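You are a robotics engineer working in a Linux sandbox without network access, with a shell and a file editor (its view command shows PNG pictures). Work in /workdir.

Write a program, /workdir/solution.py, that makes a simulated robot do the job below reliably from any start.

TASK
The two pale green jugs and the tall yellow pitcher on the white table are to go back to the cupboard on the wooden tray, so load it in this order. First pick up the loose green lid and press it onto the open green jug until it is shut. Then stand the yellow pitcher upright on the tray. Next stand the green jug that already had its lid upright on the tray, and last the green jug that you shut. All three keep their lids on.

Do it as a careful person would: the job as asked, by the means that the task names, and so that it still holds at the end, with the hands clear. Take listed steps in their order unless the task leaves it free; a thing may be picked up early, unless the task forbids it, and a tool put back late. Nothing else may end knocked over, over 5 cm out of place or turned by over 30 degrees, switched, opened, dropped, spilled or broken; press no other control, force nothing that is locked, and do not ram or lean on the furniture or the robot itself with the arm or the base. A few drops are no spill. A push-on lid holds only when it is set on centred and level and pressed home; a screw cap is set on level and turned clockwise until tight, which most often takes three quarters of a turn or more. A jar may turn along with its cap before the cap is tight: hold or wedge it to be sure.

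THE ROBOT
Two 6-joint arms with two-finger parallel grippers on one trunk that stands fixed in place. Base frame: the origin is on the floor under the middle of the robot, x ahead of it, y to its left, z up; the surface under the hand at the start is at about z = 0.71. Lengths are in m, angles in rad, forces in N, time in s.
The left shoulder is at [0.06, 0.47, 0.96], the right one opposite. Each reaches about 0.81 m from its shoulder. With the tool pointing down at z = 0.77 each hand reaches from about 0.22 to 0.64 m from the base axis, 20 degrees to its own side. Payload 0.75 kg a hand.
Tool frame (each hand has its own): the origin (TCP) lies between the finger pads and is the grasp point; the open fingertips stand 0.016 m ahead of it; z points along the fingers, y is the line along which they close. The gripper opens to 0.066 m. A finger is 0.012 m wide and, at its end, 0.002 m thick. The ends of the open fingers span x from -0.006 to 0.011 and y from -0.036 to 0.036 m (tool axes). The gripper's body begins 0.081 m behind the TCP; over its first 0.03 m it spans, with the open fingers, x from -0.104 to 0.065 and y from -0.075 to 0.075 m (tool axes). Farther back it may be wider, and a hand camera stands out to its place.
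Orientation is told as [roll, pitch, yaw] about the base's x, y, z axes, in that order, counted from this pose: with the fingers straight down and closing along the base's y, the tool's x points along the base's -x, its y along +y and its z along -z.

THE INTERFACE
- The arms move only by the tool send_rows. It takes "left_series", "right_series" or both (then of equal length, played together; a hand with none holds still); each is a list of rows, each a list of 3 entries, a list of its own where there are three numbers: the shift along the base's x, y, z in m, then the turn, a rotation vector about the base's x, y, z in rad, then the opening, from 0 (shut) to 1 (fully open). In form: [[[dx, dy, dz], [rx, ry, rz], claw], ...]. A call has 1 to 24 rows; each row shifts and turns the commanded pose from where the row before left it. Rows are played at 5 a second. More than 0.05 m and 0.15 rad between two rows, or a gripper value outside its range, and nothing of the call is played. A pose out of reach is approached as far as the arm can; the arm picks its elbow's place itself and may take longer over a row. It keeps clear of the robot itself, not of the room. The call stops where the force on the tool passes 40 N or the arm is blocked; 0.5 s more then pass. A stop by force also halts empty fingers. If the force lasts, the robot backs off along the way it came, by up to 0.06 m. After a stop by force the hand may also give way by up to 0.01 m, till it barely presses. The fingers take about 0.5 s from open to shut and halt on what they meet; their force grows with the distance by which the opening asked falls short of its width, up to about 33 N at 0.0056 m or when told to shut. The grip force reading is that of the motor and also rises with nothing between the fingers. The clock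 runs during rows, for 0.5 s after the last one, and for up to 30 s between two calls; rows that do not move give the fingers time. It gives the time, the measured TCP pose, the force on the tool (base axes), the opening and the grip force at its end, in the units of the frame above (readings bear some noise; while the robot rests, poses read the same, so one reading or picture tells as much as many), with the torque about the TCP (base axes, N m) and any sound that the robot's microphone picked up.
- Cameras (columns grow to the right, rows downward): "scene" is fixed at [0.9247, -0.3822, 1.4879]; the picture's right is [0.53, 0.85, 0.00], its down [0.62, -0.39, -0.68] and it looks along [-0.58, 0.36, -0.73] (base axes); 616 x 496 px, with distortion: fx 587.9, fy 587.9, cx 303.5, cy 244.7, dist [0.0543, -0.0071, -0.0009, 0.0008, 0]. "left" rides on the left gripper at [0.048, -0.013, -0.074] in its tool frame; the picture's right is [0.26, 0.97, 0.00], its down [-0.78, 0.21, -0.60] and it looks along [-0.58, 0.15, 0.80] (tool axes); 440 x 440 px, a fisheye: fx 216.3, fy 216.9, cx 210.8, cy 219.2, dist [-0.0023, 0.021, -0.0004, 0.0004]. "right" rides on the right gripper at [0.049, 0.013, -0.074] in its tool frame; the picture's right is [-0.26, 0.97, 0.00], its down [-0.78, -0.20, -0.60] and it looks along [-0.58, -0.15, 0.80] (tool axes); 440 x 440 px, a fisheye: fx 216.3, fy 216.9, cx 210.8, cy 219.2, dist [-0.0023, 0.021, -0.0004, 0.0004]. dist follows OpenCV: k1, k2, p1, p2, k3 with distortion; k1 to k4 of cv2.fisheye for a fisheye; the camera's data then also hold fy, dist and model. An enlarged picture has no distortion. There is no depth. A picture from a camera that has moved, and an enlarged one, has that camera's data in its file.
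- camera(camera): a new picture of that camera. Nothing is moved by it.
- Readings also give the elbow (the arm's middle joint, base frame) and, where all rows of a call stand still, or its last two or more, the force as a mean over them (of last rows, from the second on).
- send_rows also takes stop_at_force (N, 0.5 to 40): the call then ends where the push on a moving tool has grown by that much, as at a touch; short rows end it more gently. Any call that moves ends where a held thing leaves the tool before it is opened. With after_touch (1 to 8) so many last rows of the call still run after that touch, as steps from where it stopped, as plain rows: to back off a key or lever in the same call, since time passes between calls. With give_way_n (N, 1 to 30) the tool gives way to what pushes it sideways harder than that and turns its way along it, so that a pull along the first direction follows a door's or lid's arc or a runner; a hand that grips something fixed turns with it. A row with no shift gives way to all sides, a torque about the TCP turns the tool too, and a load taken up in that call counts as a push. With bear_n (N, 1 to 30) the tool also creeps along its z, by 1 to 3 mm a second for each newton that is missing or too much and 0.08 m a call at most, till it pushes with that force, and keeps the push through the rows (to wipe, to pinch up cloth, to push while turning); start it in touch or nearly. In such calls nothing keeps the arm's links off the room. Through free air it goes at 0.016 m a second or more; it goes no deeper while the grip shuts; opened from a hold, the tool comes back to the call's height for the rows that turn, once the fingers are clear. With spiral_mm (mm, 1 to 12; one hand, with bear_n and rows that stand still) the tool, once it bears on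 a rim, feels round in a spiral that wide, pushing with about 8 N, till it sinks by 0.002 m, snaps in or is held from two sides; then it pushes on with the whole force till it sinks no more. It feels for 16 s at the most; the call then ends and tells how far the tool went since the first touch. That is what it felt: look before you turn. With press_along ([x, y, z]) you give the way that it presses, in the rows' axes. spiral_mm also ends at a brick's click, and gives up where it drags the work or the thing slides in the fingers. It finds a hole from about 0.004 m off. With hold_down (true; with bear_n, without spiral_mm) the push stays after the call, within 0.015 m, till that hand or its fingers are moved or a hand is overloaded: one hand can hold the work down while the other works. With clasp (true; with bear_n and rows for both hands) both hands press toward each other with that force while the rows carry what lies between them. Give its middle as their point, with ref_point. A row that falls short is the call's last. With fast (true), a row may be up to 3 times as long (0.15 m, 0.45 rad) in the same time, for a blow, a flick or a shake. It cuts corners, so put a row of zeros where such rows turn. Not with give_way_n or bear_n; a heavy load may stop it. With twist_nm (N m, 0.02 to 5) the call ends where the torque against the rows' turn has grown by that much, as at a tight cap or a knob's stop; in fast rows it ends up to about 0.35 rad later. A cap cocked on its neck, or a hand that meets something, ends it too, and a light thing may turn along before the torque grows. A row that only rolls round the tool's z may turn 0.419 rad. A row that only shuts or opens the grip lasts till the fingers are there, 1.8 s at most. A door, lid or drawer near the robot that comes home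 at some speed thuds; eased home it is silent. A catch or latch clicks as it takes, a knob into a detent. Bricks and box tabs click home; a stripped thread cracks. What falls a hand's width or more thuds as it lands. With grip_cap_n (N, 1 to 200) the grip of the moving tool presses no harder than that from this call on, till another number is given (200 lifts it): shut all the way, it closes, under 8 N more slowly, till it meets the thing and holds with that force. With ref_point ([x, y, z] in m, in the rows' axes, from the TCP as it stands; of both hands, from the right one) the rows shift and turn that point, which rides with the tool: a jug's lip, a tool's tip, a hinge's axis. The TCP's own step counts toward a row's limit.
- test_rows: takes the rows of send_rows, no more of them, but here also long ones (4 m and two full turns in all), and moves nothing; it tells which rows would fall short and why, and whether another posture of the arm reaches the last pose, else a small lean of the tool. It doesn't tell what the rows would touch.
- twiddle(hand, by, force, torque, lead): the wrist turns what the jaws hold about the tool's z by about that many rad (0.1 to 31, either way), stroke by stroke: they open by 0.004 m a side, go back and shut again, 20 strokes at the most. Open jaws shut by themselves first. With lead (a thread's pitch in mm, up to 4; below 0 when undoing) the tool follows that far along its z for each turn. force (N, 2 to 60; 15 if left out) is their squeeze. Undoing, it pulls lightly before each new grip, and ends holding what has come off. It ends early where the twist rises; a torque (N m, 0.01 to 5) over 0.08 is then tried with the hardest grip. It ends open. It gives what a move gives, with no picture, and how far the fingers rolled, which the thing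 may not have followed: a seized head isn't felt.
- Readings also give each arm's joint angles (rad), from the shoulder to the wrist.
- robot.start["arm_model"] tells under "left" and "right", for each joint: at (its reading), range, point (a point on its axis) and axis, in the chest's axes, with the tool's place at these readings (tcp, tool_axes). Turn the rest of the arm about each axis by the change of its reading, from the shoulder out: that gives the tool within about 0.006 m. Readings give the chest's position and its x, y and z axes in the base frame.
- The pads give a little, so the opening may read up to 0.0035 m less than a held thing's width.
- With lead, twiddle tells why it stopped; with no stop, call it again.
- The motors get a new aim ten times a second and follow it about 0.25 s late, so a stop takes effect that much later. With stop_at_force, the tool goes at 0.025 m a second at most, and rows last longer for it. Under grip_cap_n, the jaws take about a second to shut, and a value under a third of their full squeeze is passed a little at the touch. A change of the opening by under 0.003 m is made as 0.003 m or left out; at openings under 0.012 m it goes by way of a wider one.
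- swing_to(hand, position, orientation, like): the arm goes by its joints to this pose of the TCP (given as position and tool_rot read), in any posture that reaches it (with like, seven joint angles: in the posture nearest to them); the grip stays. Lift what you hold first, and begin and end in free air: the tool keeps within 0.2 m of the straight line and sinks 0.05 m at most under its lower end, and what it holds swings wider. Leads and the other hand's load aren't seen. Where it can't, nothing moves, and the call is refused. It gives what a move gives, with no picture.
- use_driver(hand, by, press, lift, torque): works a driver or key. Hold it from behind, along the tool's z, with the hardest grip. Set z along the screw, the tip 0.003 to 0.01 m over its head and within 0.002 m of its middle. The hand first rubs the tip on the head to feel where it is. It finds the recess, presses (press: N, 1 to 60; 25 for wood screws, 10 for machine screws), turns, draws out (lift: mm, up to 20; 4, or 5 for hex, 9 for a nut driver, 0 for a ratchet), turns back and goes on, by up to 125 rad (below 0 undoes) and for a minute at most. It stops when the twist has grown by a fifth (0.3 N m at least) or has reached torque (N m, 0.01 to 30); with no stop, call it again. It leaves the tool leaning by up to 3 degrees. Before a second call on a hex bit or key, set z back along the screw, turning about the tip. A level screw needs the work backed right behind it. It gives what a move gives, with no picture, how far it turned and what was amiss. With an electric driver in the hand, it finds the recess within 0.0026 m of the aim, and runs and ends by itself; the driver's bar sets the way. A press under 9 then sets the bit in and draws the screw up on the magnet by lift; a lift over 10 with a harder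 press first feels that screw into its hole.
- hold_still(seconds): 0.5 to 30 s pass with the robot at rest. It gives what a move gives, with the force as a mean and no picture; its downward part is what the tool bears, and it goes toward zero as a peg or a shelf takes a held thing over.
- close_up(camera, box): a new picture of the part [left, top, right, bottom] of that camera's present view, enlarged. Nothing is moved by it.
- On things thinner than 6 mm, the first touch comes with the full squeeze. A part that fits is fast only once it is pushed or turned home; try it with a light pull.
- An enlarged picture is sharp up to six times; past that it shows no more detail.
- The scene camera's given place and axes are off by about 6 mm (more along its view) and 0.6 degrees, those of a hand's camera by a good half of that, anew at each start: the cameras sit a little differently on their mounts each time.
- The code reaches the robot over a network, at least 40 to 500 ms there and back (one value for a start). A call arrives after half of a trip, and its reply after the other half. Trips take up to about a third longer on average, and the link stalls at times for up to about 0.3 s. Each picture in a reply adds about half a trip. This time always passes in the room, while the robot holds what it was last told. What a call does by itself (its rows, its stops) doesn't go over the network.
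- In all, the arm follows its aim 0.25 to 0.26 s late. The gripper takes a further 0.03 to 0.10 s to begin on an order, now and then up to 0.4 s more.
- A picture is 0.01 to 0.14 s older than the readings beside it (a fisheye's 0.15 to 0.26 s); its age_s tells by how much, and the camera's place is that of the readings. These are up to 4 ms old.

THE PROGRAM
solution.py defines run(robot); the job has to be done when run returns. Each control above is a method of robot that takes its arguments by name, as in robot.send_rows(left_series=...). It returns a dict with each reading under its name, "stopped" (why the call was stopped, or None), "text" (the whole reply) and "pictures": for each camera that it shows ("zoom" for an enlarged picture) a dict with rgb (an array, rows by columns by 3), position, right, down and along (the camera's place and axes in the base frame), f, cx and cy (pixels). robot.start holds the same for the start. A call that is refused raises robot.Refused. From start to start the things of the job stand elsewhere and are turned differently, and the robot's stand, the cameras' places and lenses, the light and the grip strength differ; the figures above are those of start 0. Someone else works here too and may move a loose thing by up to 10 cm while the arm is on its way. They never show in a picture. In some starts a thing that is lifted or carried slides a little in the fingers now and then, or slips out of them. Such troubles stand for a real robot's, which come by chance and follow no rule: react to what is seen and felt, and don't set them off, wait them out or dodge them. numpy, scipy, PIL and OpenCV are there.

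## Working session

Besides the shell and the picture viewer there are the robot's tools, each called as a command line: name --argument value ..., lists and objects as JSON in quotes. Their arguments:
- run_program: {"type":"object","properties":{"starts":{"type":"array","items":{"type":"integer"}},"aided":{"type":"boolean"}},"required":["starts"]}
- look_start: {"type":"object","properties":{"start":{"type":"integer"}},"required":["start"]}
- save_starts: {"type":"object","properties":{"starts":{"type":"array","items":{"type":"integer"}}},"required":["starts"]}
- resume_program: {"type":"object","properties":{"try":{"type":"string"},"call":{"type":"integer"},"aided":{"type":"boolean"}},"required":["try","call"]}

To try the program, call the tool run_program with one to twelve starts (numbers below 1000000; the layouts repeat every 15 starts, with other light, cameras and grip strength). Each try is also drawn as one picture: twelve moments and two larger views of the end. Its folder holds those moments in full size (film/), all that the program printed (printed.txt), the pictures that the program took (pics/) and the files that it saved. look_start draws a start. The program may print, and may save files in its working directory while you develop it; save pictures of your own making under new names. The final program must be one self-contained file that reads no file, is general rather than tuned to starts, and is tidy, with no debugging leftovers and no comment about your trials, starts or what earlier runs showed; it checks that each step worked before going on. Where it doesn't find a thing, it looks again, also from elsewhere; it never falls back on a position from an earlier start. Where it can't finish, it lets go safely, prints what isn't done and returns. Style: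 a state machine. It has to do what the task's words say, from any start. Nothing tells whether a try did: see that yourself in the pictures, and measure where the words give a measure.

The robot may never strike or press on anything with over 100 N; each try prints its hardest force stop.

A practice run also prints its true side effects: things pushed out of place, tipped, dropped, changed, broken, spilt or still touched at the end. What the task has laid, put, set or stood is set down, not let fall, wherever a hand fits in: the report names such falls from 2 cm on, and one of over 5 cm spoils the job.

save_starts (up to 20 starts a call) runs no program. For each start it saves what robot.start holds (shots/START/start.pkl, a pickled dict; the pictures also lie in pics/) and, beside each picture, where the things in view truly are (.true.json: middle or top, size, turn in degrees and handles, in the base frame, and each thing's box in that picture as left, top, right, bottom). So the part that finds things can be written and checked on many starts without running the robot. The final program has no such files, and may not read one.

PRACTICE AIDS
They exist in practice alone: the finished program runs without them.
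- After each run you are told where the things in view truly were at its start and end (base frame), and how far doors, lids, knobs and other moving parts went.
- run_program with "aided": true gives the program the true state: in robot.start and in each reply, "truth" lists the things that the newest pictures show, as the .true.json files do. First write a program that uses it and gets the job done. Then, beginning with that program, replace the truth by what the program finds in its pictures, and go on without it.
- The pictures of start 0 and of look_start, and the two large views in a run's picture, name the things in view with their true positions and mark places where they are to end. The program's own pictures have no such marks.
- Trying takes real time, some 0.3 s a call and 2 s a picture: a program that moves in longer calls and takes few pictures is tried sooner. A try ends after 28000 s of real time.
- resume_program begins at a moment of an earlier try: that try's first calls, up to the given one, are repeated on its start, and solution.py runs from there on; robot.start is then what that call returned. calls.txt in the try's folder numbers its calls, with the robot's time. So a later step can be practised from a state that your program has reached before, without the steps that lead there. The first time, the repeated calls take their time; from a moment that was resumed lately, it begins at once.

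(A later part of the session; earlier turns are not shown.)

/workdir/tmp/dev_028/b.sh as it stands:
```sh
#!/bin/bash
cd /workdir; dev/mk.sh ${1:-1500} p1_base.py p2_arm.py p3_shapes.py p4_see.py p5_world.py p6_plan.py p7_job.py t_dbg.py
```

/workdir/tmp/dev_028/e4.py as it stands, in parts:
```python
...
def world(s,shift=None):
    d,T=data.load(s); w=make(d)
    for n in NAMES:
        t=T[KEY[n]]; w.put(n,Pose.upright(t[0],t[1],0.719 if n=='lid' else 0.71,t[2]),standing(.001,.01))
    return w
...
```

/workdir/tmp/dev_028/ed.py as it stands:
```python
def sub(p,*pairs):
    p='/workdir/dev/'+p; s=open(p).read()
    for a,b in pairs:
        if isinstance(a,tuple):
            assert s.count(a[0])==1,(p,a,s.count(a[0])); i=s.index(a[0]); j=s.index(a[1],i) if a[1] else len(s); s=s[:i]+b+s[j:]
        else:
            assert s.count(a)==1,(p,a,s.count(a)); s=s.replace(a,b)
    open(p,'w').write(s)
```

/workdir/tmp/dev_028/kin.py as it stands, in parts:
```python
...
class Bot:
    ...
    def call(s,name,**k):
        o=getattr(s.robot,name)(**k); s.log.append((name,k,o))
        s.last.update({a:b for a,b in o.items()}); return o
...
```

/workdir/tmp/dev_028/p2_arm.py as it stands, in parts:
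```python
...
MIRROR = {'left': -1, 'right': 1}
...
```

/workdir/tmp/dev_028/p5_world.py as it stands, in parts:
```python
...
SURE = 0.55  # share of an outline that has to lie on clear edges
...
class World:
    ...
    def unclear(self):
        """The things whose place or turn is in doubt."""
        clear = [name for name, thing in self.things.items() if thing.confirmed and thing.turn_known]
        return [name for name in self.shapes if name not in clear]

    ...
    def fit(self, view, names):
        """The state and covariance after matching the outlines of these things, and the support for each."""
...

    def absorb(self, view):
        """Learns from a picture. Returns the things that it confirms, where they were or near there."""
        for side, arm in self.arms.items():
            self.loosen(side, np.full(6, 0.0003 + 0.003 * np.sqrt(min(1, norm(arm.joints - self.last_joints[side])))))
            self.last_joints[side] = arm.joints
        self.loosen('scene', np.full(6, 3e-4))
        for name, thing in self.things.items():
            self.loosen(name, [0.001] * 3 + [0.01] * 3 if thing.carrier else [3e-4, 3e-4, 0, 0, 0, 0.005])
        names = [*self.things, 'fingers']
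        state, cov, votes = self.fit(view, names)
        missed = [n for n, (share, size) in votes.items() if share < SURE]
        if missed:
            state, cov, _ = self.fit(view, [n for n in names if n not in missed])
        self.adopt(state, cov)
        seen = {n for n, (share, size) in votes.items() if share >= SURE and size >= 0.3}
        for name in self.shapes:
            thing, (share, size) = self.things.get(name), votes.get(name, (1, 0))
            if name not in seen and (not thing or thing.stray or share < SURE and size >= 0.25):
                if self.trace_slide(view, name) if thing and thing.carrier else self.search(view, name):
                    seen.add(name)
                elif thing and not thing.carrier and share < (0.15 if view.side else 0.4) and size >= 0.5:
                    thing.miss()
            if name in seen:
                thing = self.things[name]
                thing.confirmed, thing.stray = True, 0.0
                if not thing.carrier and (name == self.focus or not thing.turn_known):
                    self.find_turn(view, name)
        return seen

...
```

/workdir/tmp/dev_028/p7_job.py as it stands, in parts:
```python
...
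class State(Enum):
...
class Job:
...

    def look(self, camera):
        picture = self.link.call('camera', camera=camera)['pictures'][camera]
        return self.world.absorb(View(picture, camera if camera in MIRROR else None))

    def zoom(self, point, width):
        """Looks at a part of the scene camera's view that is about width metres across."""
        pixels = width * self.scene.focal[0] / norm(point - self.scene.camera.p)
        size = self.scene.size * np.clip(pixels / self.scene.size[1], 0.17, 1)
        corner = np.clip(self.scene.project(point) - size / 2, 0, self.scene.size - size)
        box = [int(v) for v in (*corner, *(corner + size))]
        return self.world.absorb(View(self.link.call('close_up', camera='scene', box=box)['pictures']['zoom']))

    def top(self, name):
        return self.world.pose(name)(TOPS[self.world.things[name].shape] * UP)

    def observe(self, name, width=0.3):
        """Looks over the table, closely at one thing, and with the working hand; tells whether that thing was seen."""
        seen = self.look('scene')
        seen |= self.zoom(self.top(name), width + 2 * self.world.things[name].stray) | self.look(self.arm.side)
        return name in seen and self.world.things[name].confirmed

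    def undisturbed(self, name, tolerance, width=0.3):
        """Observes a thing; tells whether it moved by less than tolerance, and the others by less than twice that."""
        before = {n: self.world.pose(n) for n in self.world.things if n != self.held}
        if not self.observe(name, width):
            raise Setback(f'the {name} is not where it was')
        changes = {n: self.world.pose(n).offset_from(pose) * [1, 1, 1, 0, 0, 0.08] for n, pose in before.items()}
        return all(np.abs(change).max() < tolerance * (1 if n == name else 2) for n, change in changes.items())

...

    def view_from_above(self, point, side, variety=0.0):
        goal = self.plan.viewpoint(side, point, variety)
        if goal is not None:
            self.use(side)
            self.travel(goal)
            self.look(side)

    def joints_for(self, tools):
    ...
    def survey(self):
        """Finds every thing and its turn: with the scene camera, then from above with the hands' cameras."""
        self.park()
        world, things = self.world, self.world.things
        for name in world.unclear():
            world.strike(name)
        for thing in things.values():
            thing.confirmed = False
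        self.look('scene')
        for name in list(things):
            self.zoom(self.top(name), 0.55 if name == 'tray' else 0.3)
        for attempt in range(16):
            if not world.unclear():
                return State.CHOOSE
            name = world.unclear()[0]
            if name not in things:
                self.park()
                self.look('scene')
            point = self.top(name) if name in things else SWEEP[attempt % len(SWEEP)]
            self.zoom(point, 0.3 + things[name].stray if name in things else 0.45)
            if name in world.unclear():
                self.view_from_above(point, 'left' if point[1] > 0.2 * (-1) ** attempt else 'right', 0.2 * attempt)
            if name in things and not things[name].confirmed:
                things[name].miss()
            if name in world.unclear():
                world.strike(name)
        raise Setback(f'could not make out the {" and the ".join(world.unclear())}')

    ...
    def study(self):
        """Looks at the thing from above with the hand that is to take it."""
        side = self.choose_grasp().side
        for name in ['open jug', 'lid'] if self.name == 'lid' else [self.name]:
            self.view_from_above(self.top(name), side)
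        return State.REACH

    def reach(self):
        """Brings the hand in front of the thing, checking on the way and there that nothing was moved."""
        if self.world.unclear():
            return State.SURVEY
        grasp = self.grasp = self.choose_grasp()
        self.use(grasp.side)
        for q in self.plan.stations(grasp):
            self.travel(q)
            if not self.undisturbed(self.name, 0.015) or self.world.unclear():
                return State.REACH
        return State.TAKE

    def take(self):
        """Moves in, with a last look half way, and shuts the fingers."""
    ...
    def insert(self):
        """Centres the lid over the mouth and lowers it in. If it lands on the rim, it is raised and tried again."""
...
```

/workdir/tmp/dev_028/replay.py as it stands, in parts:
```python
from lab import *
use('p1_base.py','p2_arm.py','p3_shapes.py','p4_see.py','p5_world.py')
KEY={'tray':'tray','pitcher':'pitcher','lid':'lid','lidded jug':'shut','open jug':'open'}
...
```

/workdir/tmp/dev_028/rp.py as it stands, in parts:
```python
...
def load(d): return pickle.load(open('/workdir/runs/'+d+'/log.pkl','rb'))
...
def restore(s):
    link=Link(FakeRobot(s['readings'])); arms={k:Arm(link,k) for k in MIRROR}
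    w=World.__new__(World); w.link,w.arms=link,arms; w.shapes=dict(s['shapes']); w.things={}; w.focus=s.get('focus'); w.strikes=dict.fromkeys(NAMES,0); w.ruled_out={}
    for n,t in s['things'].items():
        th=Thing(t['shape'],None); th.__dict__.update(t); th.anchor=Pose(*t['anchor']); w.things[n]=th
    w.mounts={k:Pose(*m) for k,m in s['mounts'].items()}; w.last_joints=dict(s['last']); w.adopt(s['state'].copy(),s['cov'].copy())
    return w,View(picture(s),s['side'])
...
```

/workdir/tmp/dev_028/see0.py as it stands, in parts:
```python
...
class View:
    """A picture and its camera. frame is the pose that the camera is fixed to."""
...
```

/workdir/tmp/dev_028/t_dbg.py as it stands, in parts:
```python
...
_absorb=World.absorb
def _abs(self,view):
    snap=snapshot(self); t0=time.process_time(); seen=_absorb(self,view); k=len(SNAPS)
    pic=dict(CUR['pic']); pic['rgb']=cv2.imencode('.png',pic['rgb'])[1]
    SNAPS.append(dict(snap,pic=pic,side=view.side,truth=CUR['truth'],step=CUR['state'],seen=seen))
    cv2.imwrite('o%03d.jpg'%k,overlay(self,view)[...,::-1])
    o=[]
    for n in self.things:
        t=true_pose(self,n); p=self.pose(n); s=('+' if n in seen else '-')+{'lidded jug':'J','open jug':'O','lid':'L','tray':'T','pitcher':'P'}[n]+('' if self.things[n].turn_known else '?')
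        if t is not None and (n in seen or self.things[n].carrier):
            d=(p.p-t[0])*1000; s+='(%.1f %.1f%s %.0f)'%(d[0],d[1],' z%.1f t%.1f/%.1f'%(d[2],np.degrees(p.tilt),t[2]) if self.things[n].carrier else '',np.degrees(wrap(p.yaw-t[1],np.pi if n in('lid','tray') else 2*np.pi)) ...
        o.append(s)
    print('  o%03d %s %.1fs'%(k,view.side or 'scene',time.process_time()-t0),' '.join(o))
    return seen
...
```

View /workdir/tmp/m.png

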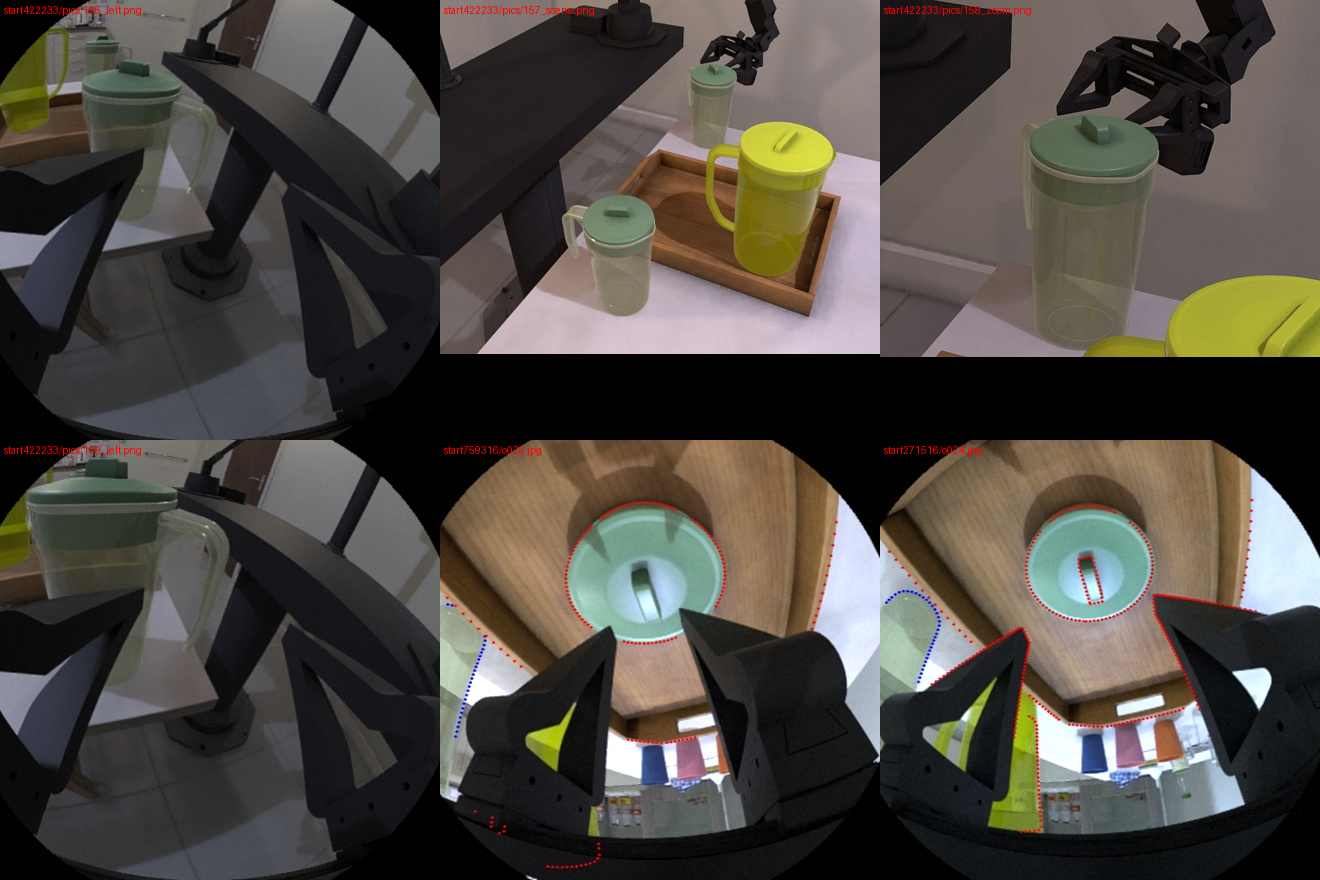

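```bash
cd /workdir; export OMP_NUM_THREADS=1; cat dev/p6_plan.py | sed -n 1,303p | grep -n "failed_grasps" -B12 -A8; cat > dev/fa.py <<'E'
from rp import *
import glob,os,sys
S,T=load('029_start422233')
for k,s in enumerate(S):
    if s['side']=='left' and s['step'] in('reach','take','study'):
        w,v=restore(s); st,cov,votes=w.fit(v,[*w.things,'fingers'])
        print(k,s['step'],{n:(round(a,2),round(b,2)) for n,(a,b) in votes.items()})
E
cd dev; python3 fa.py; cd ../runs/028_start422233/pics; python3 - <<'E'
import json
for n in (217,218,219,220,234,235,236):
    j=json.load(open(f'{n}_zoom.json')); print(n,{k:v for k,v in j.items() if k in('cx','cy','f','box','along')})
E
```

```text
94-
95-    hold is the tool's pose in the thing's frame as the fingers arrive; grip is the thing's pose in the tool frame
96-    once they have shut and squared it up."""
97-
98-    def __init__(self, name, side, bend, hold, grip, value):
99-        self.name, self.side, self.bend, self.hold, self.grip, self.value = name, side, bend, hold, grip, value
100-
101-
102-class Planner:
103-    def __init__(self, world):
104-        self.world = world
105-        self.random = np.random.default_rng(0)
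106:        self.failed_grasps = set()
107-        self.ribs = {'lid': 0.0, 'lidded jug': 0.0, 'open jug': 0.0, 'pitcher': 1.13}  # each rib's yaw on its thing
108-
109-    def obstacles(self, side, skip=(), no_handle=None):
110-        other = shoulder('left' if side == 'right' else 'right')
111-        solids = [placed_solids([BOARD, MAST, (*other[:2], 0, 0, 0.25, 0.25, 0.85, 1.4),
112-                                 (*shoulder(side)[:2], 0, 0, 0.08, 0.08, 0, 1.0)])]
113-        if any(name not in self.world.things for name in VESSELS):
114-            solids.append(placed_solids([UNEXPLORED]))
--
185-        """The fit ones among the holds (pose, worth), also skewed about the pivot, for either arm and bend."""
186-        found = []
187-        solids = {side: self.obstacles(side, **exempt) for side in MIRROR}
188-        for side, bend, skew, (square, worth) in product(MIRROR, (1, -1), SKEWS, holds):
189-            hold = Pose(pivot, rot_z(skew)) @ square.shifted(-pivot)
190-            tool = self.world.pose(name) @ hold
191-            q = np.vstack([inverse(side, backed_off(tool, np.linspace(APPROACH, 0, 6)), bend),
192-                           inverse(side, tool.shifted(np.outer([0.035, 0.07], UP)), bend)])
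193-            ease = comfort(q)
194-            if ease > 0:
195-                room = roominess(self.gap(side, q[:6], solids[side], GRIP_OPENING).min())
196-                doubt = sum(np.exp(-3 * norm(hold.offset_from(g.hold)) ** 2)
197:                            for g in self.failed_grasps if (g.name, g.side) == (name, side))
198-                value = worth + ease + room - doubt - 4 * abs(skew) - 0.1 * (bend < 0)
199-                found.append(Grasp(name, side, bend, hold, square.inverse(), float(value)))
200-        return found
201-
202-    def rib_grasps(self, name, worth=0):
203-        """Pinches on the rib of a lid."""
204-        rib = RIB_HEIGHTS[self.world.things[name].shape] * UP
205-        axes = [(pointing(self.ribs[name] + end, lean), lean)
51 study {'pitcher': (np.float64(0.95), np.float64(0.4)), 'tray': (np.float64(0.74), np.float64(0.61)), 'lidded jug': (np.float64(0.9), np.float64(1.0)), 'fingers': (np.float64(0.97), np.float64(1.0))}
54 reach {'pitcher': (np.float64(0.88), np.float64(0.33)), 'tray': (np.float64(0.77), np.float64(0.28)), 'lidded jug': (np.float64(0.88), np.float64(0.9)), 'open jug': (np.float64(0.77), np.float64(0.69)), 'fingers': (np.float64(0.79), np.float64(1.0))}
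57 reach {'pitcher': (np.float64(0.86), np.float64(0.06)), 'tray': (np.float64(0.97), np.float64(0.08)), 'lidded jug': (np.float64(0.87), np.float64(0.77)), 'open jug': (np.float64(0.66), np.float64(0.16)), 'fingers': (np.float64(0.84), np.float64(1.0))}
60 take {'tray': (np.float64(0.0), np.float64(0.06)), 'lidded jug': (np.float64(0.9), np.float64(0.57)), 'open jug': (np.float64(0.79), np.float64(0.11))}
217 {'along': [-0.3475, 0.7234, -0.5966], 'f': 1282.5, 'cx': 23.9, 'cy': 269.5}
218 {'along': [-0.3475, 0.7234, -0.5966], 'f': 843.3, 'cx': 226.7, 'cy': 184.3}
219 {'along': [-0.3475, 0.7234, -0.5966], 'f': 1855.8, 'cx': 81.9, 'cy': 589.9}
220 {'along': [-0.3475, 0.7234, -0.5966], 'f': 1182.7, 'cx': 394.6, 'cy': 102.1}
234 {'along': [-0.3475, 0.7234, -0.5966], 'f': 1282.5, 'cx': 23.9, 'cy': 269.5}
235 {'along': [-0.3475, 0.7234, -0.5966], 'f': 841.6, 'cx': 227.5, 'cy': 184.5}
236 {'along': [-0.3475, 0.7234, -0.5966], 'f': 1855.8, 'cx': 81.9, 'cy': 589.9}
```

```bash
cd /workdir; export OMP_NUM_THREADS=1; cat > dev/fa2.py <<'E'
import pickle,glob,os
tot=0
for d in sorted(glob.glob('/workdir/runs/02[1349]_*')):
    if not os.path.exists(d+'/log.pkl'): continue
    S,T=pickle.load(open(d+'/log.pkl','rb')); tot+=1
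    clear=lambda s:{n for n,t in s['things'].items() if t['confirmed'] and t['turn_known']}
    for k,(a,b) in enumerate(zip(S,S[1:])):
        lost=(clear(a)-clear(b))&set(b['things'])
        if lost and not (b['step']=='survey' and not any(t['confirmed'] for t in b['things'].values())):
            prev=set().union(*[s['seen'] for s in S[max(k-2,0):k] if not s['side']]) if a['side'] else set()
            print(os.path.basename(d),k,a['step'],a['side'],'focus',a['focus'],'lost',lost,'vouched',lost&prev)
        elif lost:
            pass
print(tot)
E
python3 dev/fa2.py; grep -c "^SURVEY" runs/02[1349]_*/log.txt | awk -F: '$2!=2'
```

```text
021_start4003 62 take left focus lidded jug lost {'open jug'} vouched {'open jug'}
029_start271516 20 reach None focus lid lost {'tray'} vouched set()
029_start759316 23 take right focus lid lost {'lid'} vouched {'lid'}
31
runs/023_start651395/log.txt:3
runs/029_start271516/log.txt:3
runs/029_start759316/log.txt:3
```

```bash
cd /workdir; python3 - <<'E'
import sys
sys.path.insert(0,'dev')
from ed import sub
sub('p5_world.py',
('''    def absorb(self, view):
        """Learns from a picture. Returns the things that it confirms, where they were or near there."""
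''','''    def absorb(self, view, trusted=()):
        """Learns from a picture. Returns the things that it confirms, where they were or near there.

        It casts no doubt on the trusted things."""
'''),
('''            if name not in seen and (not thing or thing.stray or share < SURE and size >= 0.25):
''','''            if name not in {*seen, *trusted} and (not thing or thing.stray or share < SURE and size >= 0.25):
'''))
sub('p7_job.py',
('''    def look(self, camera):
        picture = self.link.call('camera', camera=camera)['pictures'][camera]
        return self.world.absorb(View(picture, camera if camera in MIRROR else None))
''','''    def look(self, camera, trusted=()):
        picture = self.link.call('camera', camera=camera)['pictures'][camera]
        return self.world.absorb(View(picture, camera if camera in MIRROR else None), trusted)
'''),
('''        seen |= self.zoom(self.top(name), width + 2 * self.world.things[name].stray) | self.look(self.arm.side)
''','''        seen |= self.zoom(self.top(name), width + 2 * self.world.things[name].stray)
        seen |= self.look(self.arm.side, trusted=seen - {name})
'''),
('''    def view_from_above(self, point, side, variety=0.0):
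''','''    def view_from_above(self, name, point, side, variety=0.0):
'''),
('''            self.look(side)
''','''            self.look(side, trusted=self.look('scene') - {name})
'''),
('''                self.view_from_above(point, 'left' if point[1] > 0.2 * (-1) ** attempt else 'right', 0.2 * attempt)
''','''                side = 'left' if point[1] > 0.2 * (-1) ** attempt else 'right'
                self.view_from_above(name, point, side, 0.2 * attempt)
'''),
("self.view_from_above(self.top(name), side)","self.view_from_above(name, self.top(name), side)"),
('''            if not self.undisturbed(self.name, 0.015) or self.world.unclear():
                return State.REACH
''','''            if not self.undisturbed(self.name, 0.015) or self.world.unclear():
                if any(self.world.strikes[name] > 1 for name in self.world.unclear()):
                    self.plan.failed_grasps.add(grasp)  # the view from this side keeps raising doubts
                return State.REACH
'''))
sub('t_dbg.py',("def _abs(self,view):","def _abs(self,view,trusted=()):"),("seen=_absorb(self,view);","seen=_absorb(self,view,trusted);"))
E
grep -n "view_from_above\|\.absorb\|Job.look\|\.look(" dev/t_faults.py dev/t_inj.py; cat dev/t_faults.py | head -80
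```

```text
def mv(state,step,things,by,blind=0): return dict(kind='move',state=state,step=step,things=things.split(','),by=by,blind=blind)
def sl(state,step,open_,**k): return dict(kind='slip',state=state,step=step,open=open_,**k)
INJ={
3010:[dict(kind='soft',n=45),mv('reach','pitcher','pitcher',(0.07,0.0,0.5),2),mv('lower','lidded jug','pitcher',(-0.06,0.05,0.0))],
3011:[sl('carry','pitcher',0.05,rows=7,at=0.3,long=6)],
3012:[sl('bring','lid',0.025,send=1,at=0.7),mv('insert','lid','open jug',(0.03,0.04,0.3))],
}
```

```bash
cd /workdir; cat dev/t_inj.py; cat dev/bi.sh; cat dev/st.sh
```

```text
# ---- practice-only fault injection
import re as _re
_m=_re.search(r'start(\d+)',os.getcwd()); FAULTS=[dict(f) for f in INJ.get(int(_m.group(1)),[])] if _m else []
BLIND=[0]
def _wrap2(name):
    f=getattr(Job,name)
    def g(self):
        CUR['sends']=0
        for x in FAULTS:
            if x['kind']=='move' and not x.get('done') and x['state']==name and x['step']==self.name:
                x['done']=1; step=np.array([*x['by'][:2],0,0,0,x['by'][2]]); print('   INJECT',x)
                for n in x['things']: self.world.things[n].anchor=self.world.things[n].anchor.nudged(step)
                BLIND[0]=x.get('blind',0)
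        return f(self)
    setattr(Job,name,g)
for _s in State:
    if _s is not State.DONE: _wrap2(_s.value)
_obs=Job.observe
def _obs2(self,*a):
    if BLIND[0]: BLIND[0]-=1; print('   blind'); return True
    return _obs(self,*a)
Job.observe=_obs2
_send=Arm.send
def _send2(self,rows):
    CUR['sends']=CUR.get('sends',0)+1; job=CUR.get('job')
    for x in FAULTS:
        if x['kind']=='slip' and not x.get('done') and x['state']==CUR['state'] and x['step']==job.name and (len(rows)>=x['rows'] if 'rows' in x else CUR['sends']==x['send']):
            x['done']=1; print('   INJECT',x,len(rows)); k=int(len(rows)*x.get('at',0.6)); z=[0,0,0]
            if 'cap' in x:
                _send(self,rows[:k]+[[z,z,0]]); key=self.side+'_series'
                print('   weak',self.link.call('send_rows',grip_cap_n=x['cap'],**{key:[[z,z,0]]*x.get('long',2)})['stopped'],self.opening)
                self.link.call('send_rows',grip_cap_n=200,**{key:[[z,z,0]]*3})
            else: _send(self,rows[:k]+[[z,z,0]]+[[z,z,x['open']/FULL_OPENING]]*x.get('long',2)+[[z,z,0]]*3)
            print('   width after slip',self.opening)
            if self.opening<0.002:
                self.swing(self.joints); raise Setback('injected: the thing left the tool')
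            return _send(self,rows[k:])
    return _send(self,rows)
Arm.send=_send2
_bd=Arm.bear_down
def _bd2(self,f):
    for x in FAULTS:
        if x['kind']=='soft' and x['n']>0: x['n']-=1; return
    return _bd(self,f)
Arm.bear_down=_bd2
_hg=Planner.handle_grasps
Planner.handle_grasps=lambda self,name: [] if any(x['kind']=='rib' and x['step']==name for x in FAULTS) else _hg(self,name)
#!/bin/bash
# practice build with faults from dev/t_faults.py
cd /workdir; dev/mk.sh ${1:-2400} p1_base.py p2_arm.py p3_shapes.py p4_see.py p5_world.py p6_plan.py p7_job.py t_dbg.py t_faults.py t_inj.py
#!/bin/bash
# state sequences that differ from the plain one
N="STA SUR CHO STU REA TAK LIF BRI INS PRE REL CHO STU REA TAK LIF CAR LOW REL CHO STU REA TAK LIF CAR LOW REL CHO STU REA TAK LIF CAR LOW REL CHO SUR CHO LEA "
for d in /workdir/runs/$1_start*; do q="$(grep '^[A-Z]' $d/log.txt | awk '{printf "%s ", substr($1,1,3)}')"; [ "$q" == "$N" ] && q=plain
echo "${d##*start}: $(grep -c '^  o' $d/log.txt) pics, snap $(grep -c snap $d/log.txt), $(grep descend $d/log.txt | awk '{printf "%s/%s ",$3,$5}') $q $(grep '^[a-z]' $d/log.txt | tr '\n' ';')"; done
```

```bash
cd /workdir; cat > dev/t_faults.py <<'E'
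def mv(state,step,things,by,blind=0): return dict(kind='move',state=state,step=step,things=things.split(','),by=by,blind=blind)
def sl(state,step,open_,**k): return dict(kind='slip',state=state,step=step,open=open_,**k)
INJ={
3000:[mv('study','lid','lid',(0.06,0.05,0.7)),mv('study','pitcher','pitcher',(-0.03,-0.08,0.4)),mv('study','lidded jug','lidded jug',(0.07,0.06,1.0)),mv('reach','open jug','open jug',(0.03,-0.08,0.5))],
3001:[mv('study','lid','open jug',(-0.02,-0.09,0.7)),mv('reach','pitcher','open jug',(0.0,-0.06,0.4)),mv('take','lidded jug','lidded jug',(0.05,-0.05,0.3))],
3002:[mv('bring','lid','open jug',(-0.05,-0.06,0.3)),mv('take','pitcher','pitcher',(0.05,-0.04,0.0)),mv('lower','open jug','lidded jug',(-0.04,-0.03,0.0))],
3003:[mv('take','lid','lid',(0.04,-0.04,0.5)),mv('insert','lid','open jug',(0.03,-0.04,0.3)),mv('reach','pitcher','lidded jug',(0.08,0.03,0.0))],
}
E
dev/bi.sh
```

```text
built
```

run_program --starts '[3000,3001,3002,3003,422233,271516]' --aided true

```text
start 3000: the program ran to its end; ended at 370 s after 261 calls; force stops 0; side effects: none; picture: runs/030_start3000/film.png
truly, at the start (base frame, m): jug middle [0.38, -0.235, 0.797], turned -90.0 degrees; pitcher middle [0.589, -0.225, 0.826], turned -90.0 degrees; tray top [0.49, -0.005, 0.719], turned 0.0 degrees; jug middle [0.35, 0.243, 0.797], turned 164.0 degrees; jug lid middle [0.344, 0.224, 0.882], turned 164.0 degrees; pitcher lid middle [0.61, -0.225, 0.938], turned -90.0 degrees; jug lid middle [0.43, -0.005, 0.745], turned -90.0 degrees; wooden tray middle [0.49, -0.005, 0.741], turned 0.0 degrees
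truly, at the end (base frame, m): jug middle [0.353, -0.068, 0.806], turned -75.0 degrees; pitcher middle [0.573, -0.052, 0.835], turned -62.0 degrees; tray top [0.49, -0.005, 0.719], turned 0.0 degrees; jug middle [0.454, 0.069, 0.806], turned -143.0 degrees

start 3001: the program ran to its end; ended at 505 s after 310 calls; force stops 0; side effects: none; picture: runs/030_start3001/film.png
truly, at the start (base frame, m): jug middle [0.431, -0.374, 0.797], turned -90.0 degrees; pitcher middle [0.639, -0.364, 0.826], turned -90.0 degrees; tray top [0.54, -0.144, 0.719], turned 0.0 degrees; jug middle [0.402, 0.113, 0.797], turned 146.0 degrees; jug lid middle [0.391, 0.097, 0.882], turned 146.0 degrees; jug lid middle [0.48, -0.144, 0.745], turned -90.0 degrees; pitcher lid middle [0.66, -0.364, 0.938], turned -90.0 degrees; wooden tray middle [0.54, -0.144, 0.741], turned 0.0 degrees
truly, at the end (base frame, m): jug middle [0.404, -0.208, 0.806], turned -74.0 degrees; pitcher middle [0.646, -0.187, 0.835], turned -74.0 degrees; tray top [0.54, -0.144, 0.719], turned 0.0 degrees; jug middle [0.534, -0.07, 0.806], turned 127.0 degrees
take: something was moved

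start 3002: the program ran to its end; ended at 182 s after 140 calls; force stops 0; side effects: none; picture: runs/030_start3002/film.png
truly, at the start (base frame, m): jug middle [0.338, -0.14, 0.797], turned -135.0 degrees; pitcher middle [0.493, -0.281, 0.826], turned -135.0 degrees; tray top [0.578, -0.055, 0.719], turned -45.0 degrees; jug middle [0.661, 0.242, 0.797], turned -34.0 degrees; pitcher lid middle [0.508, -0.295, 0.938], turned -135.0 degrees; jug lid middle [0.536, -0.013, 0.745], turned -135.0 degrees
truly, at the end (base frame, m): jug middle [0.302, -0.219, 0.797], turned -138.0 degrees; pitcher middle [0.493, -0.281, 0.826], turned -135.0 degrees; tray top [0.578, -0.055, 0.719], turned -45.0 degrees; jug middle [0.661, 0.242, 0.797], turned -34.0 degrees; pitcher lid middle [0.508, -0.295, 0.938], turned -135.0 degrees
study: no grasp is in reach
study: no grasp is in reach
study: no grasp is in reach
study: no grasp is in reach
Not done: press the loose lid onto the open jug
Not done: stand the pitcher on the tray
Not done: stand the jug that had its lid on the tray
Not done: stand the jug that was open on the tray

start 3003: the program ran to its end; ended at 520 s after 311 calls; force stops 0; side effects: none; picture: runs/030_start3003/film.png
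truly, at the start (base frame, m): jug middle [0.43, -0.272, 0.797], turned -90.0 degrees; pitcher middle [0.639, -0.262, 0.826], turned -90.0 degrees; tray top [0.54, -0.042, 0.719], turned 0.0 degrees; jug middle [0.391, 0.214, 0.797], turned -105.0 degrees; jug lid middle [0.41, 0.209, 0.882], turned -105.0 degrees; pitcher lid middle [0.66, -0.262, 0.938], turned -90.0 degrees; jug lid middle [0.48, -0.042, 0.745], turned -90.0 degrees; wooden tray middle [0.54, -0.042, 0.741], turned 0.0 degrees
truly, at the end (base frame, m): jug middle [0.408, -0.109, 0.806], turned -60.0 degrees; pitcher middle [0.623, -0.084, 0.835], turned -77.0 degrees; tray top [0.54, -0.042, 0.719], turned 0.0 degrees; jug middle [0.504, 0.024, 0.806], turned -103.0 degrees
take: something was moved

start 422233: the program ran to its end; ended at 368 s after 246 calls; force stops 0; side effects: none; picture: runs/030_start422233/film.png
truly, at the start (base frame, m): jug middle [0.431, -0.298, 0.797], turned -90.0 degrees; pitcher middle [0.639, -0.288, 0.826], turned -90.0 degrees; tray top [0.54, -0.068, 0.719], turned 0.0 degrees; jug middle [0.393, 0.232, 0.797], turned -127.0 degrees; jug lid middle [0.409, 0.22, 0.882], turned -127.0 degrees; jug lid middle [0.48, -0.068, 0.745], turned -90.0 degrees; pitcher lid middle [0.66, -0.288, 0.938], turned -90.0 degrees; wooden tray middle [0.54, -0.068, 0.741], turned 0.0 degrees
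truly, at the end (base frame, m): jug middle [0.405, -0.132, 0.806], turned -75.0 degrees; pitcher middle [0.621, -0.114, 0.835], turned -75.0 degrees; tray top [0.54, -0.068, 0.719], turned 0.0 degrees; jug middle [0.503, -0.002, 0.806], turned -100.0 degrees

start 271516: the program ran to its end; ended at 483 s after 285 calls; force stops 0; side effects: none; picture: runs/030_start271516/film.png
truly, at the start (base frame, m): jug middle [0.431, -0.374, 0.797], turned -90.0 degrees; pitcher middle [0.639, -0.364, 0.826], turned -90.0 degrees; tray top [0.54, -0.144, 0.719], turned 0.0 degrees; jug middle [0.402, 0.113, 0.797], turned 146.0 degrees; jug lid middle [0.391, 0.097, 0.882], turned 146.0 degrees; jug lid middle [0.48, -0.144, 0.745], turned -90.0 degrees; pitcher lid middle [0.66, -0.364, 0.938], turned -90.0 degrees; wooden tray middle [0.54, -0.144, 0.741], turned 0.0 degrees
truly, at the end (base frame, m): jug middle [0.405, -0.209, 0.806], turned -77.0 degrees; pitcher middle [0.623, -0.197, 0.835], turned -50.0 degrees; tray top [0.54, -0.144, 0.719], turned 0.0 degrees; jug middle [0.521, -0.064, 0.806], turned 167.0 degrees; jug lid middle [0.424, -0.205, 0.891], turned -61.0 degrees
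```

```bash
cd /workdir/runs/030_start3002; cut -c1-190 log.txt | head -110; cat printed.txt
```

```text
START None call 0 t 0 
SURVEY None call 6 t 18 
  o000 scene 3.6s +P(-4.1 9.9 -0) +T +L? +J?(-3.3 8.9 124) +O(-4.7 7.3 -0)
  o001 scene 0.3s +P(-4.6 8.8 0) -T -L? -J? -O
  o002 scene 1.0s +P(-4.1 9.6 0) +T +L? +J?(-3.0 9.2 124) +O(-4.7 7.6 -1)
  o003 scene 1.0s -P +T +L? +J?(-2.8 9.5 123) -O
  o004 scene 1.0s -P +T +L? +J?(-2.8 9.6 123) -O
  o005 scene 0.4s +P(-3.7 10.1 0) -T -L? -J? +O(-4.0 8.3 -1)
  o006 scene 1.1s -P +T +L +J?(-2.7 9.7 123) -O
  o007 scene 0.8s -P +T +L +J?(-2.7 9.7 123) -O
  o008 scene 1.0s +P(-3.3 10.0 -0) +T +L(-3.2 10.3 -5) +J?(-2.7 9.6 123) -O
  o009 left 1.3s -P +T +L(0.8 8.7 -5) +J(1.6 7.4 -0) -O
CHOOSE None call 17 t 34 w 0.0659
STUDY lid call 17 t 34 w 0.0659
   grasp left 1 lean 35 d skew 0 rib v 0.0
  o010 scene 0.5s +P(0.3 7.9 -0) +T(-0.2 9.4 0) +L(0.8 8.7 -5) +J(1.6 7.4 -0) +O(0.0 6.4 -1)
  o011 left 0.5s +P(5.3 2.0 0) +T(2.5 3.5 0) +L(3.0 2.2 -4) -J +O(5.1 0.1 -0)
  o012 scene 0.5s +P(5.3 1.8 0) +T(2.9 3.8 0) +L(2.9 2.2 -4) +J(1.5 1.9 0) +O(5.0 0.1 -0)
  o013 left 0.5s +P(6.1 1.4 1) +T(3.6 3.1 0) +L(4.2 1.6 -4) -J -O
REACH lid call 23 t 46 w 0.0659
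   grasp left 1 lean 45 d skew -11 rib v -1.9
  o014 scene 0.4s +P(6.2 1.2 1) +T(4.1 3.2 0) +L(4.1 1.6 -4) +J(2.6 1.5 -0) +O(6.1 -0.8 -0)
  o015 scene 0.6s -P +T(3.6 2.9 0) +L(4.2 1.6 -4) +J(2.5 1.8 -0) -O
  o016 left 0.5s +P(6.6 1.3 0) +T(4.4 2.9 0) +L(4.9 1.3 -5) -J -O
  o017 scene 0.5s +P(6.6 1.0 0) +T(4.7 3.2 0) +L(4.8 1.5 -5) +J(3.5 1.7 -0) +O(6.4 -0.9 -0)
  o018 scene 0.7s -P +T(4.2 2.8 0) +L(4.9 1.4 -5) +J(3.5 1.9 -0) -O
  o019 left 0.9s -P +T(3.7 3.3 0) +L(4.1 1.8 -7) -J -O
TAKE lid call 31 t 56 w 0.0659
  o020 scene 0.5s +P(6.0 1.4 0) +T(4.0 3.5 0) +L(4.1 2.0 -6) +J(2.9 2.1 -0) +O(5.7 -0.5 -0)
  o021 scene 0.6s -P +T(3.5 3.1 0) +L(4.2 1.8 -6) +J(2.9 2.2 -0) -O
  o022 left 1.1s -P -T +L(4.4 1.5 -7) -J -O
LIFT lid call 40 t 73 w 0.0092
  o023 scene 0.4s +P(6.3 1.4 0) +T(4.1 3.3 0) +L(4.0 0.1 z0.0 t0.6/0.0 -6) +J(3.2 2.0 -0) +O(5.8 -0.6 -0)
  o024 scene 0.4s +P(6.5 1.7 0) +T(4.0 2.9 0) +L(4.5 2.2 z1.3 t0.9/0.0 -8) -J -O
  o025 left 0.4s +P(6.3 1.6 0) -T +L(4.0 2.3 z-1.1 t0.6/0.0 -7) -J -O
   INJECT {'kind': 'move', 'state': 'bring', 'step': 'lid', 'things': ['open jug'], 'by': (-0.05, -0.06, 0.3), 'blind': 0, 'done': 1}
BRING lid call 44 t 76 w 0.0092
bring: the open jug is out of reach
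RECOVER lid call 44 t 76 w 0.0092
PUT_BACK lid call 44 t 76 w 0.0092
LOWER lid call 44 t 76 w 0.0092
  o026 scene 2.0s +P(6.9 1.8 0) +T(5.0 3.8 0) +L(4.4 1.5 z0.2 t0.1/0.0 -7) +J(3.3 2.7 0) +O(3.5 -1.1 -1)
  o027 scene 0.4s +P(6.9 2.1 0) +T(4.6 3.4 0) +L(4.7 1.6 z-0.8 t0.8/0.0 -8) -J -O
  o028 left 0.4s +P(6.5 2.1 0) -T +L(3.2 2.3 z-2.7 t0.3/0.0 -8) -J -O
  o029 scene 0.5s +P(6.5 1.9 0) +T(5.0 3.9 0) +L(5.4 1.2 z0.5 t1.3/1.0 -9) +J(3.2 2.7 0) +O(4.7 -0.5 -1)
  o030 scene 0.4s -P +T(4.6 3.5 0) +L(5.5 2.6 z1.0 t1.3/1.0 -8) -J -O
  o031 left 0.4s +P(6.8 2.0 0) -T +L(6.1 1.2 z1.3 t1.4/1.0 -8) -J -O
   descend below -0.6 strain 7.3
RELEASE lid call 60 t 96 w 0.0092
  o032 scene 0.5s +P(5.9 1.2 0) +T(4.5 3.0 0) +L(4.5 2.4 -9) +J(3.0 1.7 0) +O(4.4 -1.4 -1)
  o033 scene 0.6s -P +T(4.0 2.7 -0) +L(4.3 2.1 -8) +J(3.2 2.1 0) -O
  o034 left 0.8s -P +T(3.9 3.1 -0) +L(3.7 2.1 -3) -J -O
CHOOSE lid call 65 t 102 w 0.0342
STUDY lid call 65 t 102 w 0.0342
   grasp left 1 lean 45 d skew 0 rib v -2.0
  o035 scene 2.2s +P(5.9 1.7 0) +T(4.4 3.7 0) +L(3.9 2.4 -3) +J(2.9 2.4 0) +O(4.5 -1.6 -2)
  o036 left 0.5s +P(5.7 2.1 0) +T(4.2 3.6 0) +L(3.8 2.3 -3) -J +O(5.8 -0.0 -0)
  o037 scene 0.5s +P(5.7 1.8 0) +T(4.5 3.9 0) +L(3.8 2.3 -3) +J(2.7 2.0 0) +O(5.6 -0.2 -0)
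  o038 left 0.5s +P(6.0 1.9 1) +T(4.5 3.5 0) +L(4.6 2.0 -3) -J -O
REACH lid call 72 t 114 w 0.0659
reach: no grasp is in reach
RECOVER lid call 72 t 114 w 0.0659
SURVEY lid call 72 t 114 w 0.0659
  o039 scene 0.5s +P(6.0 1.7 1) +T +L +J(3.5 1.9 -0) +O(5.5 -0.6 -0)
  o040 scene 0.4s +P(5.9 1.6 1) -T -L -J -O
  o041 scene 0.8s +P(6.0 1.8 0) +T +L +J(3.5 1.9 -0) +O(5.5 -0.3 -1)
  o042 scene 0.6s -P +T +L +J(3.6 2.2 -0) -O
  o043 scene 0.5s -P +T +L +J(3.6 2.1 -0) -O
  o044 scene 0.4s +P(6.0 1.9 1) -T -L -J +O(5.6 0.0 -1)
CHOOSE lid call 80 t 122 
STUDY lid call 80 t 122 
study: no grasp is in reach
RECOVER lid call 80 t 122 
SURVEY lid call 80 t 122 
  o045 scene 0.5s +P(6.0 1.7 0) +T +L +J(3.6 2.0 -0) +O(5.6 -0.2 -1)
  o046 scene 0.4s +P(5.9 1.6 1) -T -L -J -O
  o047 scene 0.8s +P(6.0 1.8 0) +T +L +J(3.5 2.0 -0) +O(5.5 -0.1 -1)
  o048 scene 0.7s -P +T +L +J(3.6 2.3 -0) -O
  o049 scene 0.6s -P +T +L +J(3.7 2.2 -0) -O
  o050 scene 0.4s +P(6.0 1.9 0) -T -L -J +O(5.7 0.1 -1)
CHOOSE lid call 86 t 122 
STUDY lid call 86 t 122 
study: no grasp is in reach
RECOVER lid call 86 t 122 
SURVEY lid call 86 t 122 
  o051 scene 0.5s +P(6.1 1.7 0) +T +L +J(3.7 2.2 0) +O(5.6 -0.2 -1)
  o052 scene 0.4s +P(5.9 1.6 1) -T -L -J -O
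  o053 scene 0.8s +P(6.0 1.8 0) +T +L +J(3.6 2.2 0) +O(5.5 -0.1 -1)
  o054 scene 0.7s -P +T +L +J(3.7 2.4 0) -O
  o055 scene 0.6s -P +T +L +J(3.7 2.4 -0) -O
  o056 scene 0.4s +P(6.1 1.9 0) -T -L -J +O(5.7 0.0 -1)
CHOOSE lid call 92 t 122 
STUDY lid call 92 t 122 
study: no grasp is in reach
RECOVER lid call 92 t 122 
SURVEY lid call 92 t 122 
  o057 scene 0.5s +P(6.1 1.7 0) +T +L +J(3.7 2.3 0) +O(5.6 -0.3 -1)
  o058 scene 0.4s +P(6.0 1.6 1) -T -L -J -O
  o059 scene 0.7s +P(6.1 1.8 0) +T +L +J(3.7 2.3 0) +O(5.6 -0.2 -1)
  o060 scene 0.7s -P +T +L +J(3.7 2.5 0) -O
  o061 scene 0.7s -P +T +L +J(3.7 2.5 0) -O
  o062 scene 0.4s +P(6.1 1.9 0) -T -L -J +O(5.7 -0.0 -1)
CHOOSE lid call 98 t 122 
STUDY lid call 98 t 122 
study: no grasp is in reach
RECOVER lid call 98 t 122 
SURVEY lid call 98 t 122 
  o063 scene 0.5s +P(6.1 1.7 0) +T +L +J(3.8 2.5 0) +O(5.6 -0.3 -1)
  o064 scene 0.4s +P(6.0 1.6 1) -T -L -J -O
  o065 scene 0.7s +P(6.1 1.8 0) +T +L +J(3.7 2.4 0) +O(5.6 -0.2 -1)
study: no grasp is in reach
study: no grasp is in reach
study: no grasp is in reach
study: no grasp is in reach
Not done: press the loose lid onto the open jug
Not done: stand the pitcher on the tray
Not done: stand the jug that had its lid on the tray
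Not done: stand the jug that was open on the tray
```

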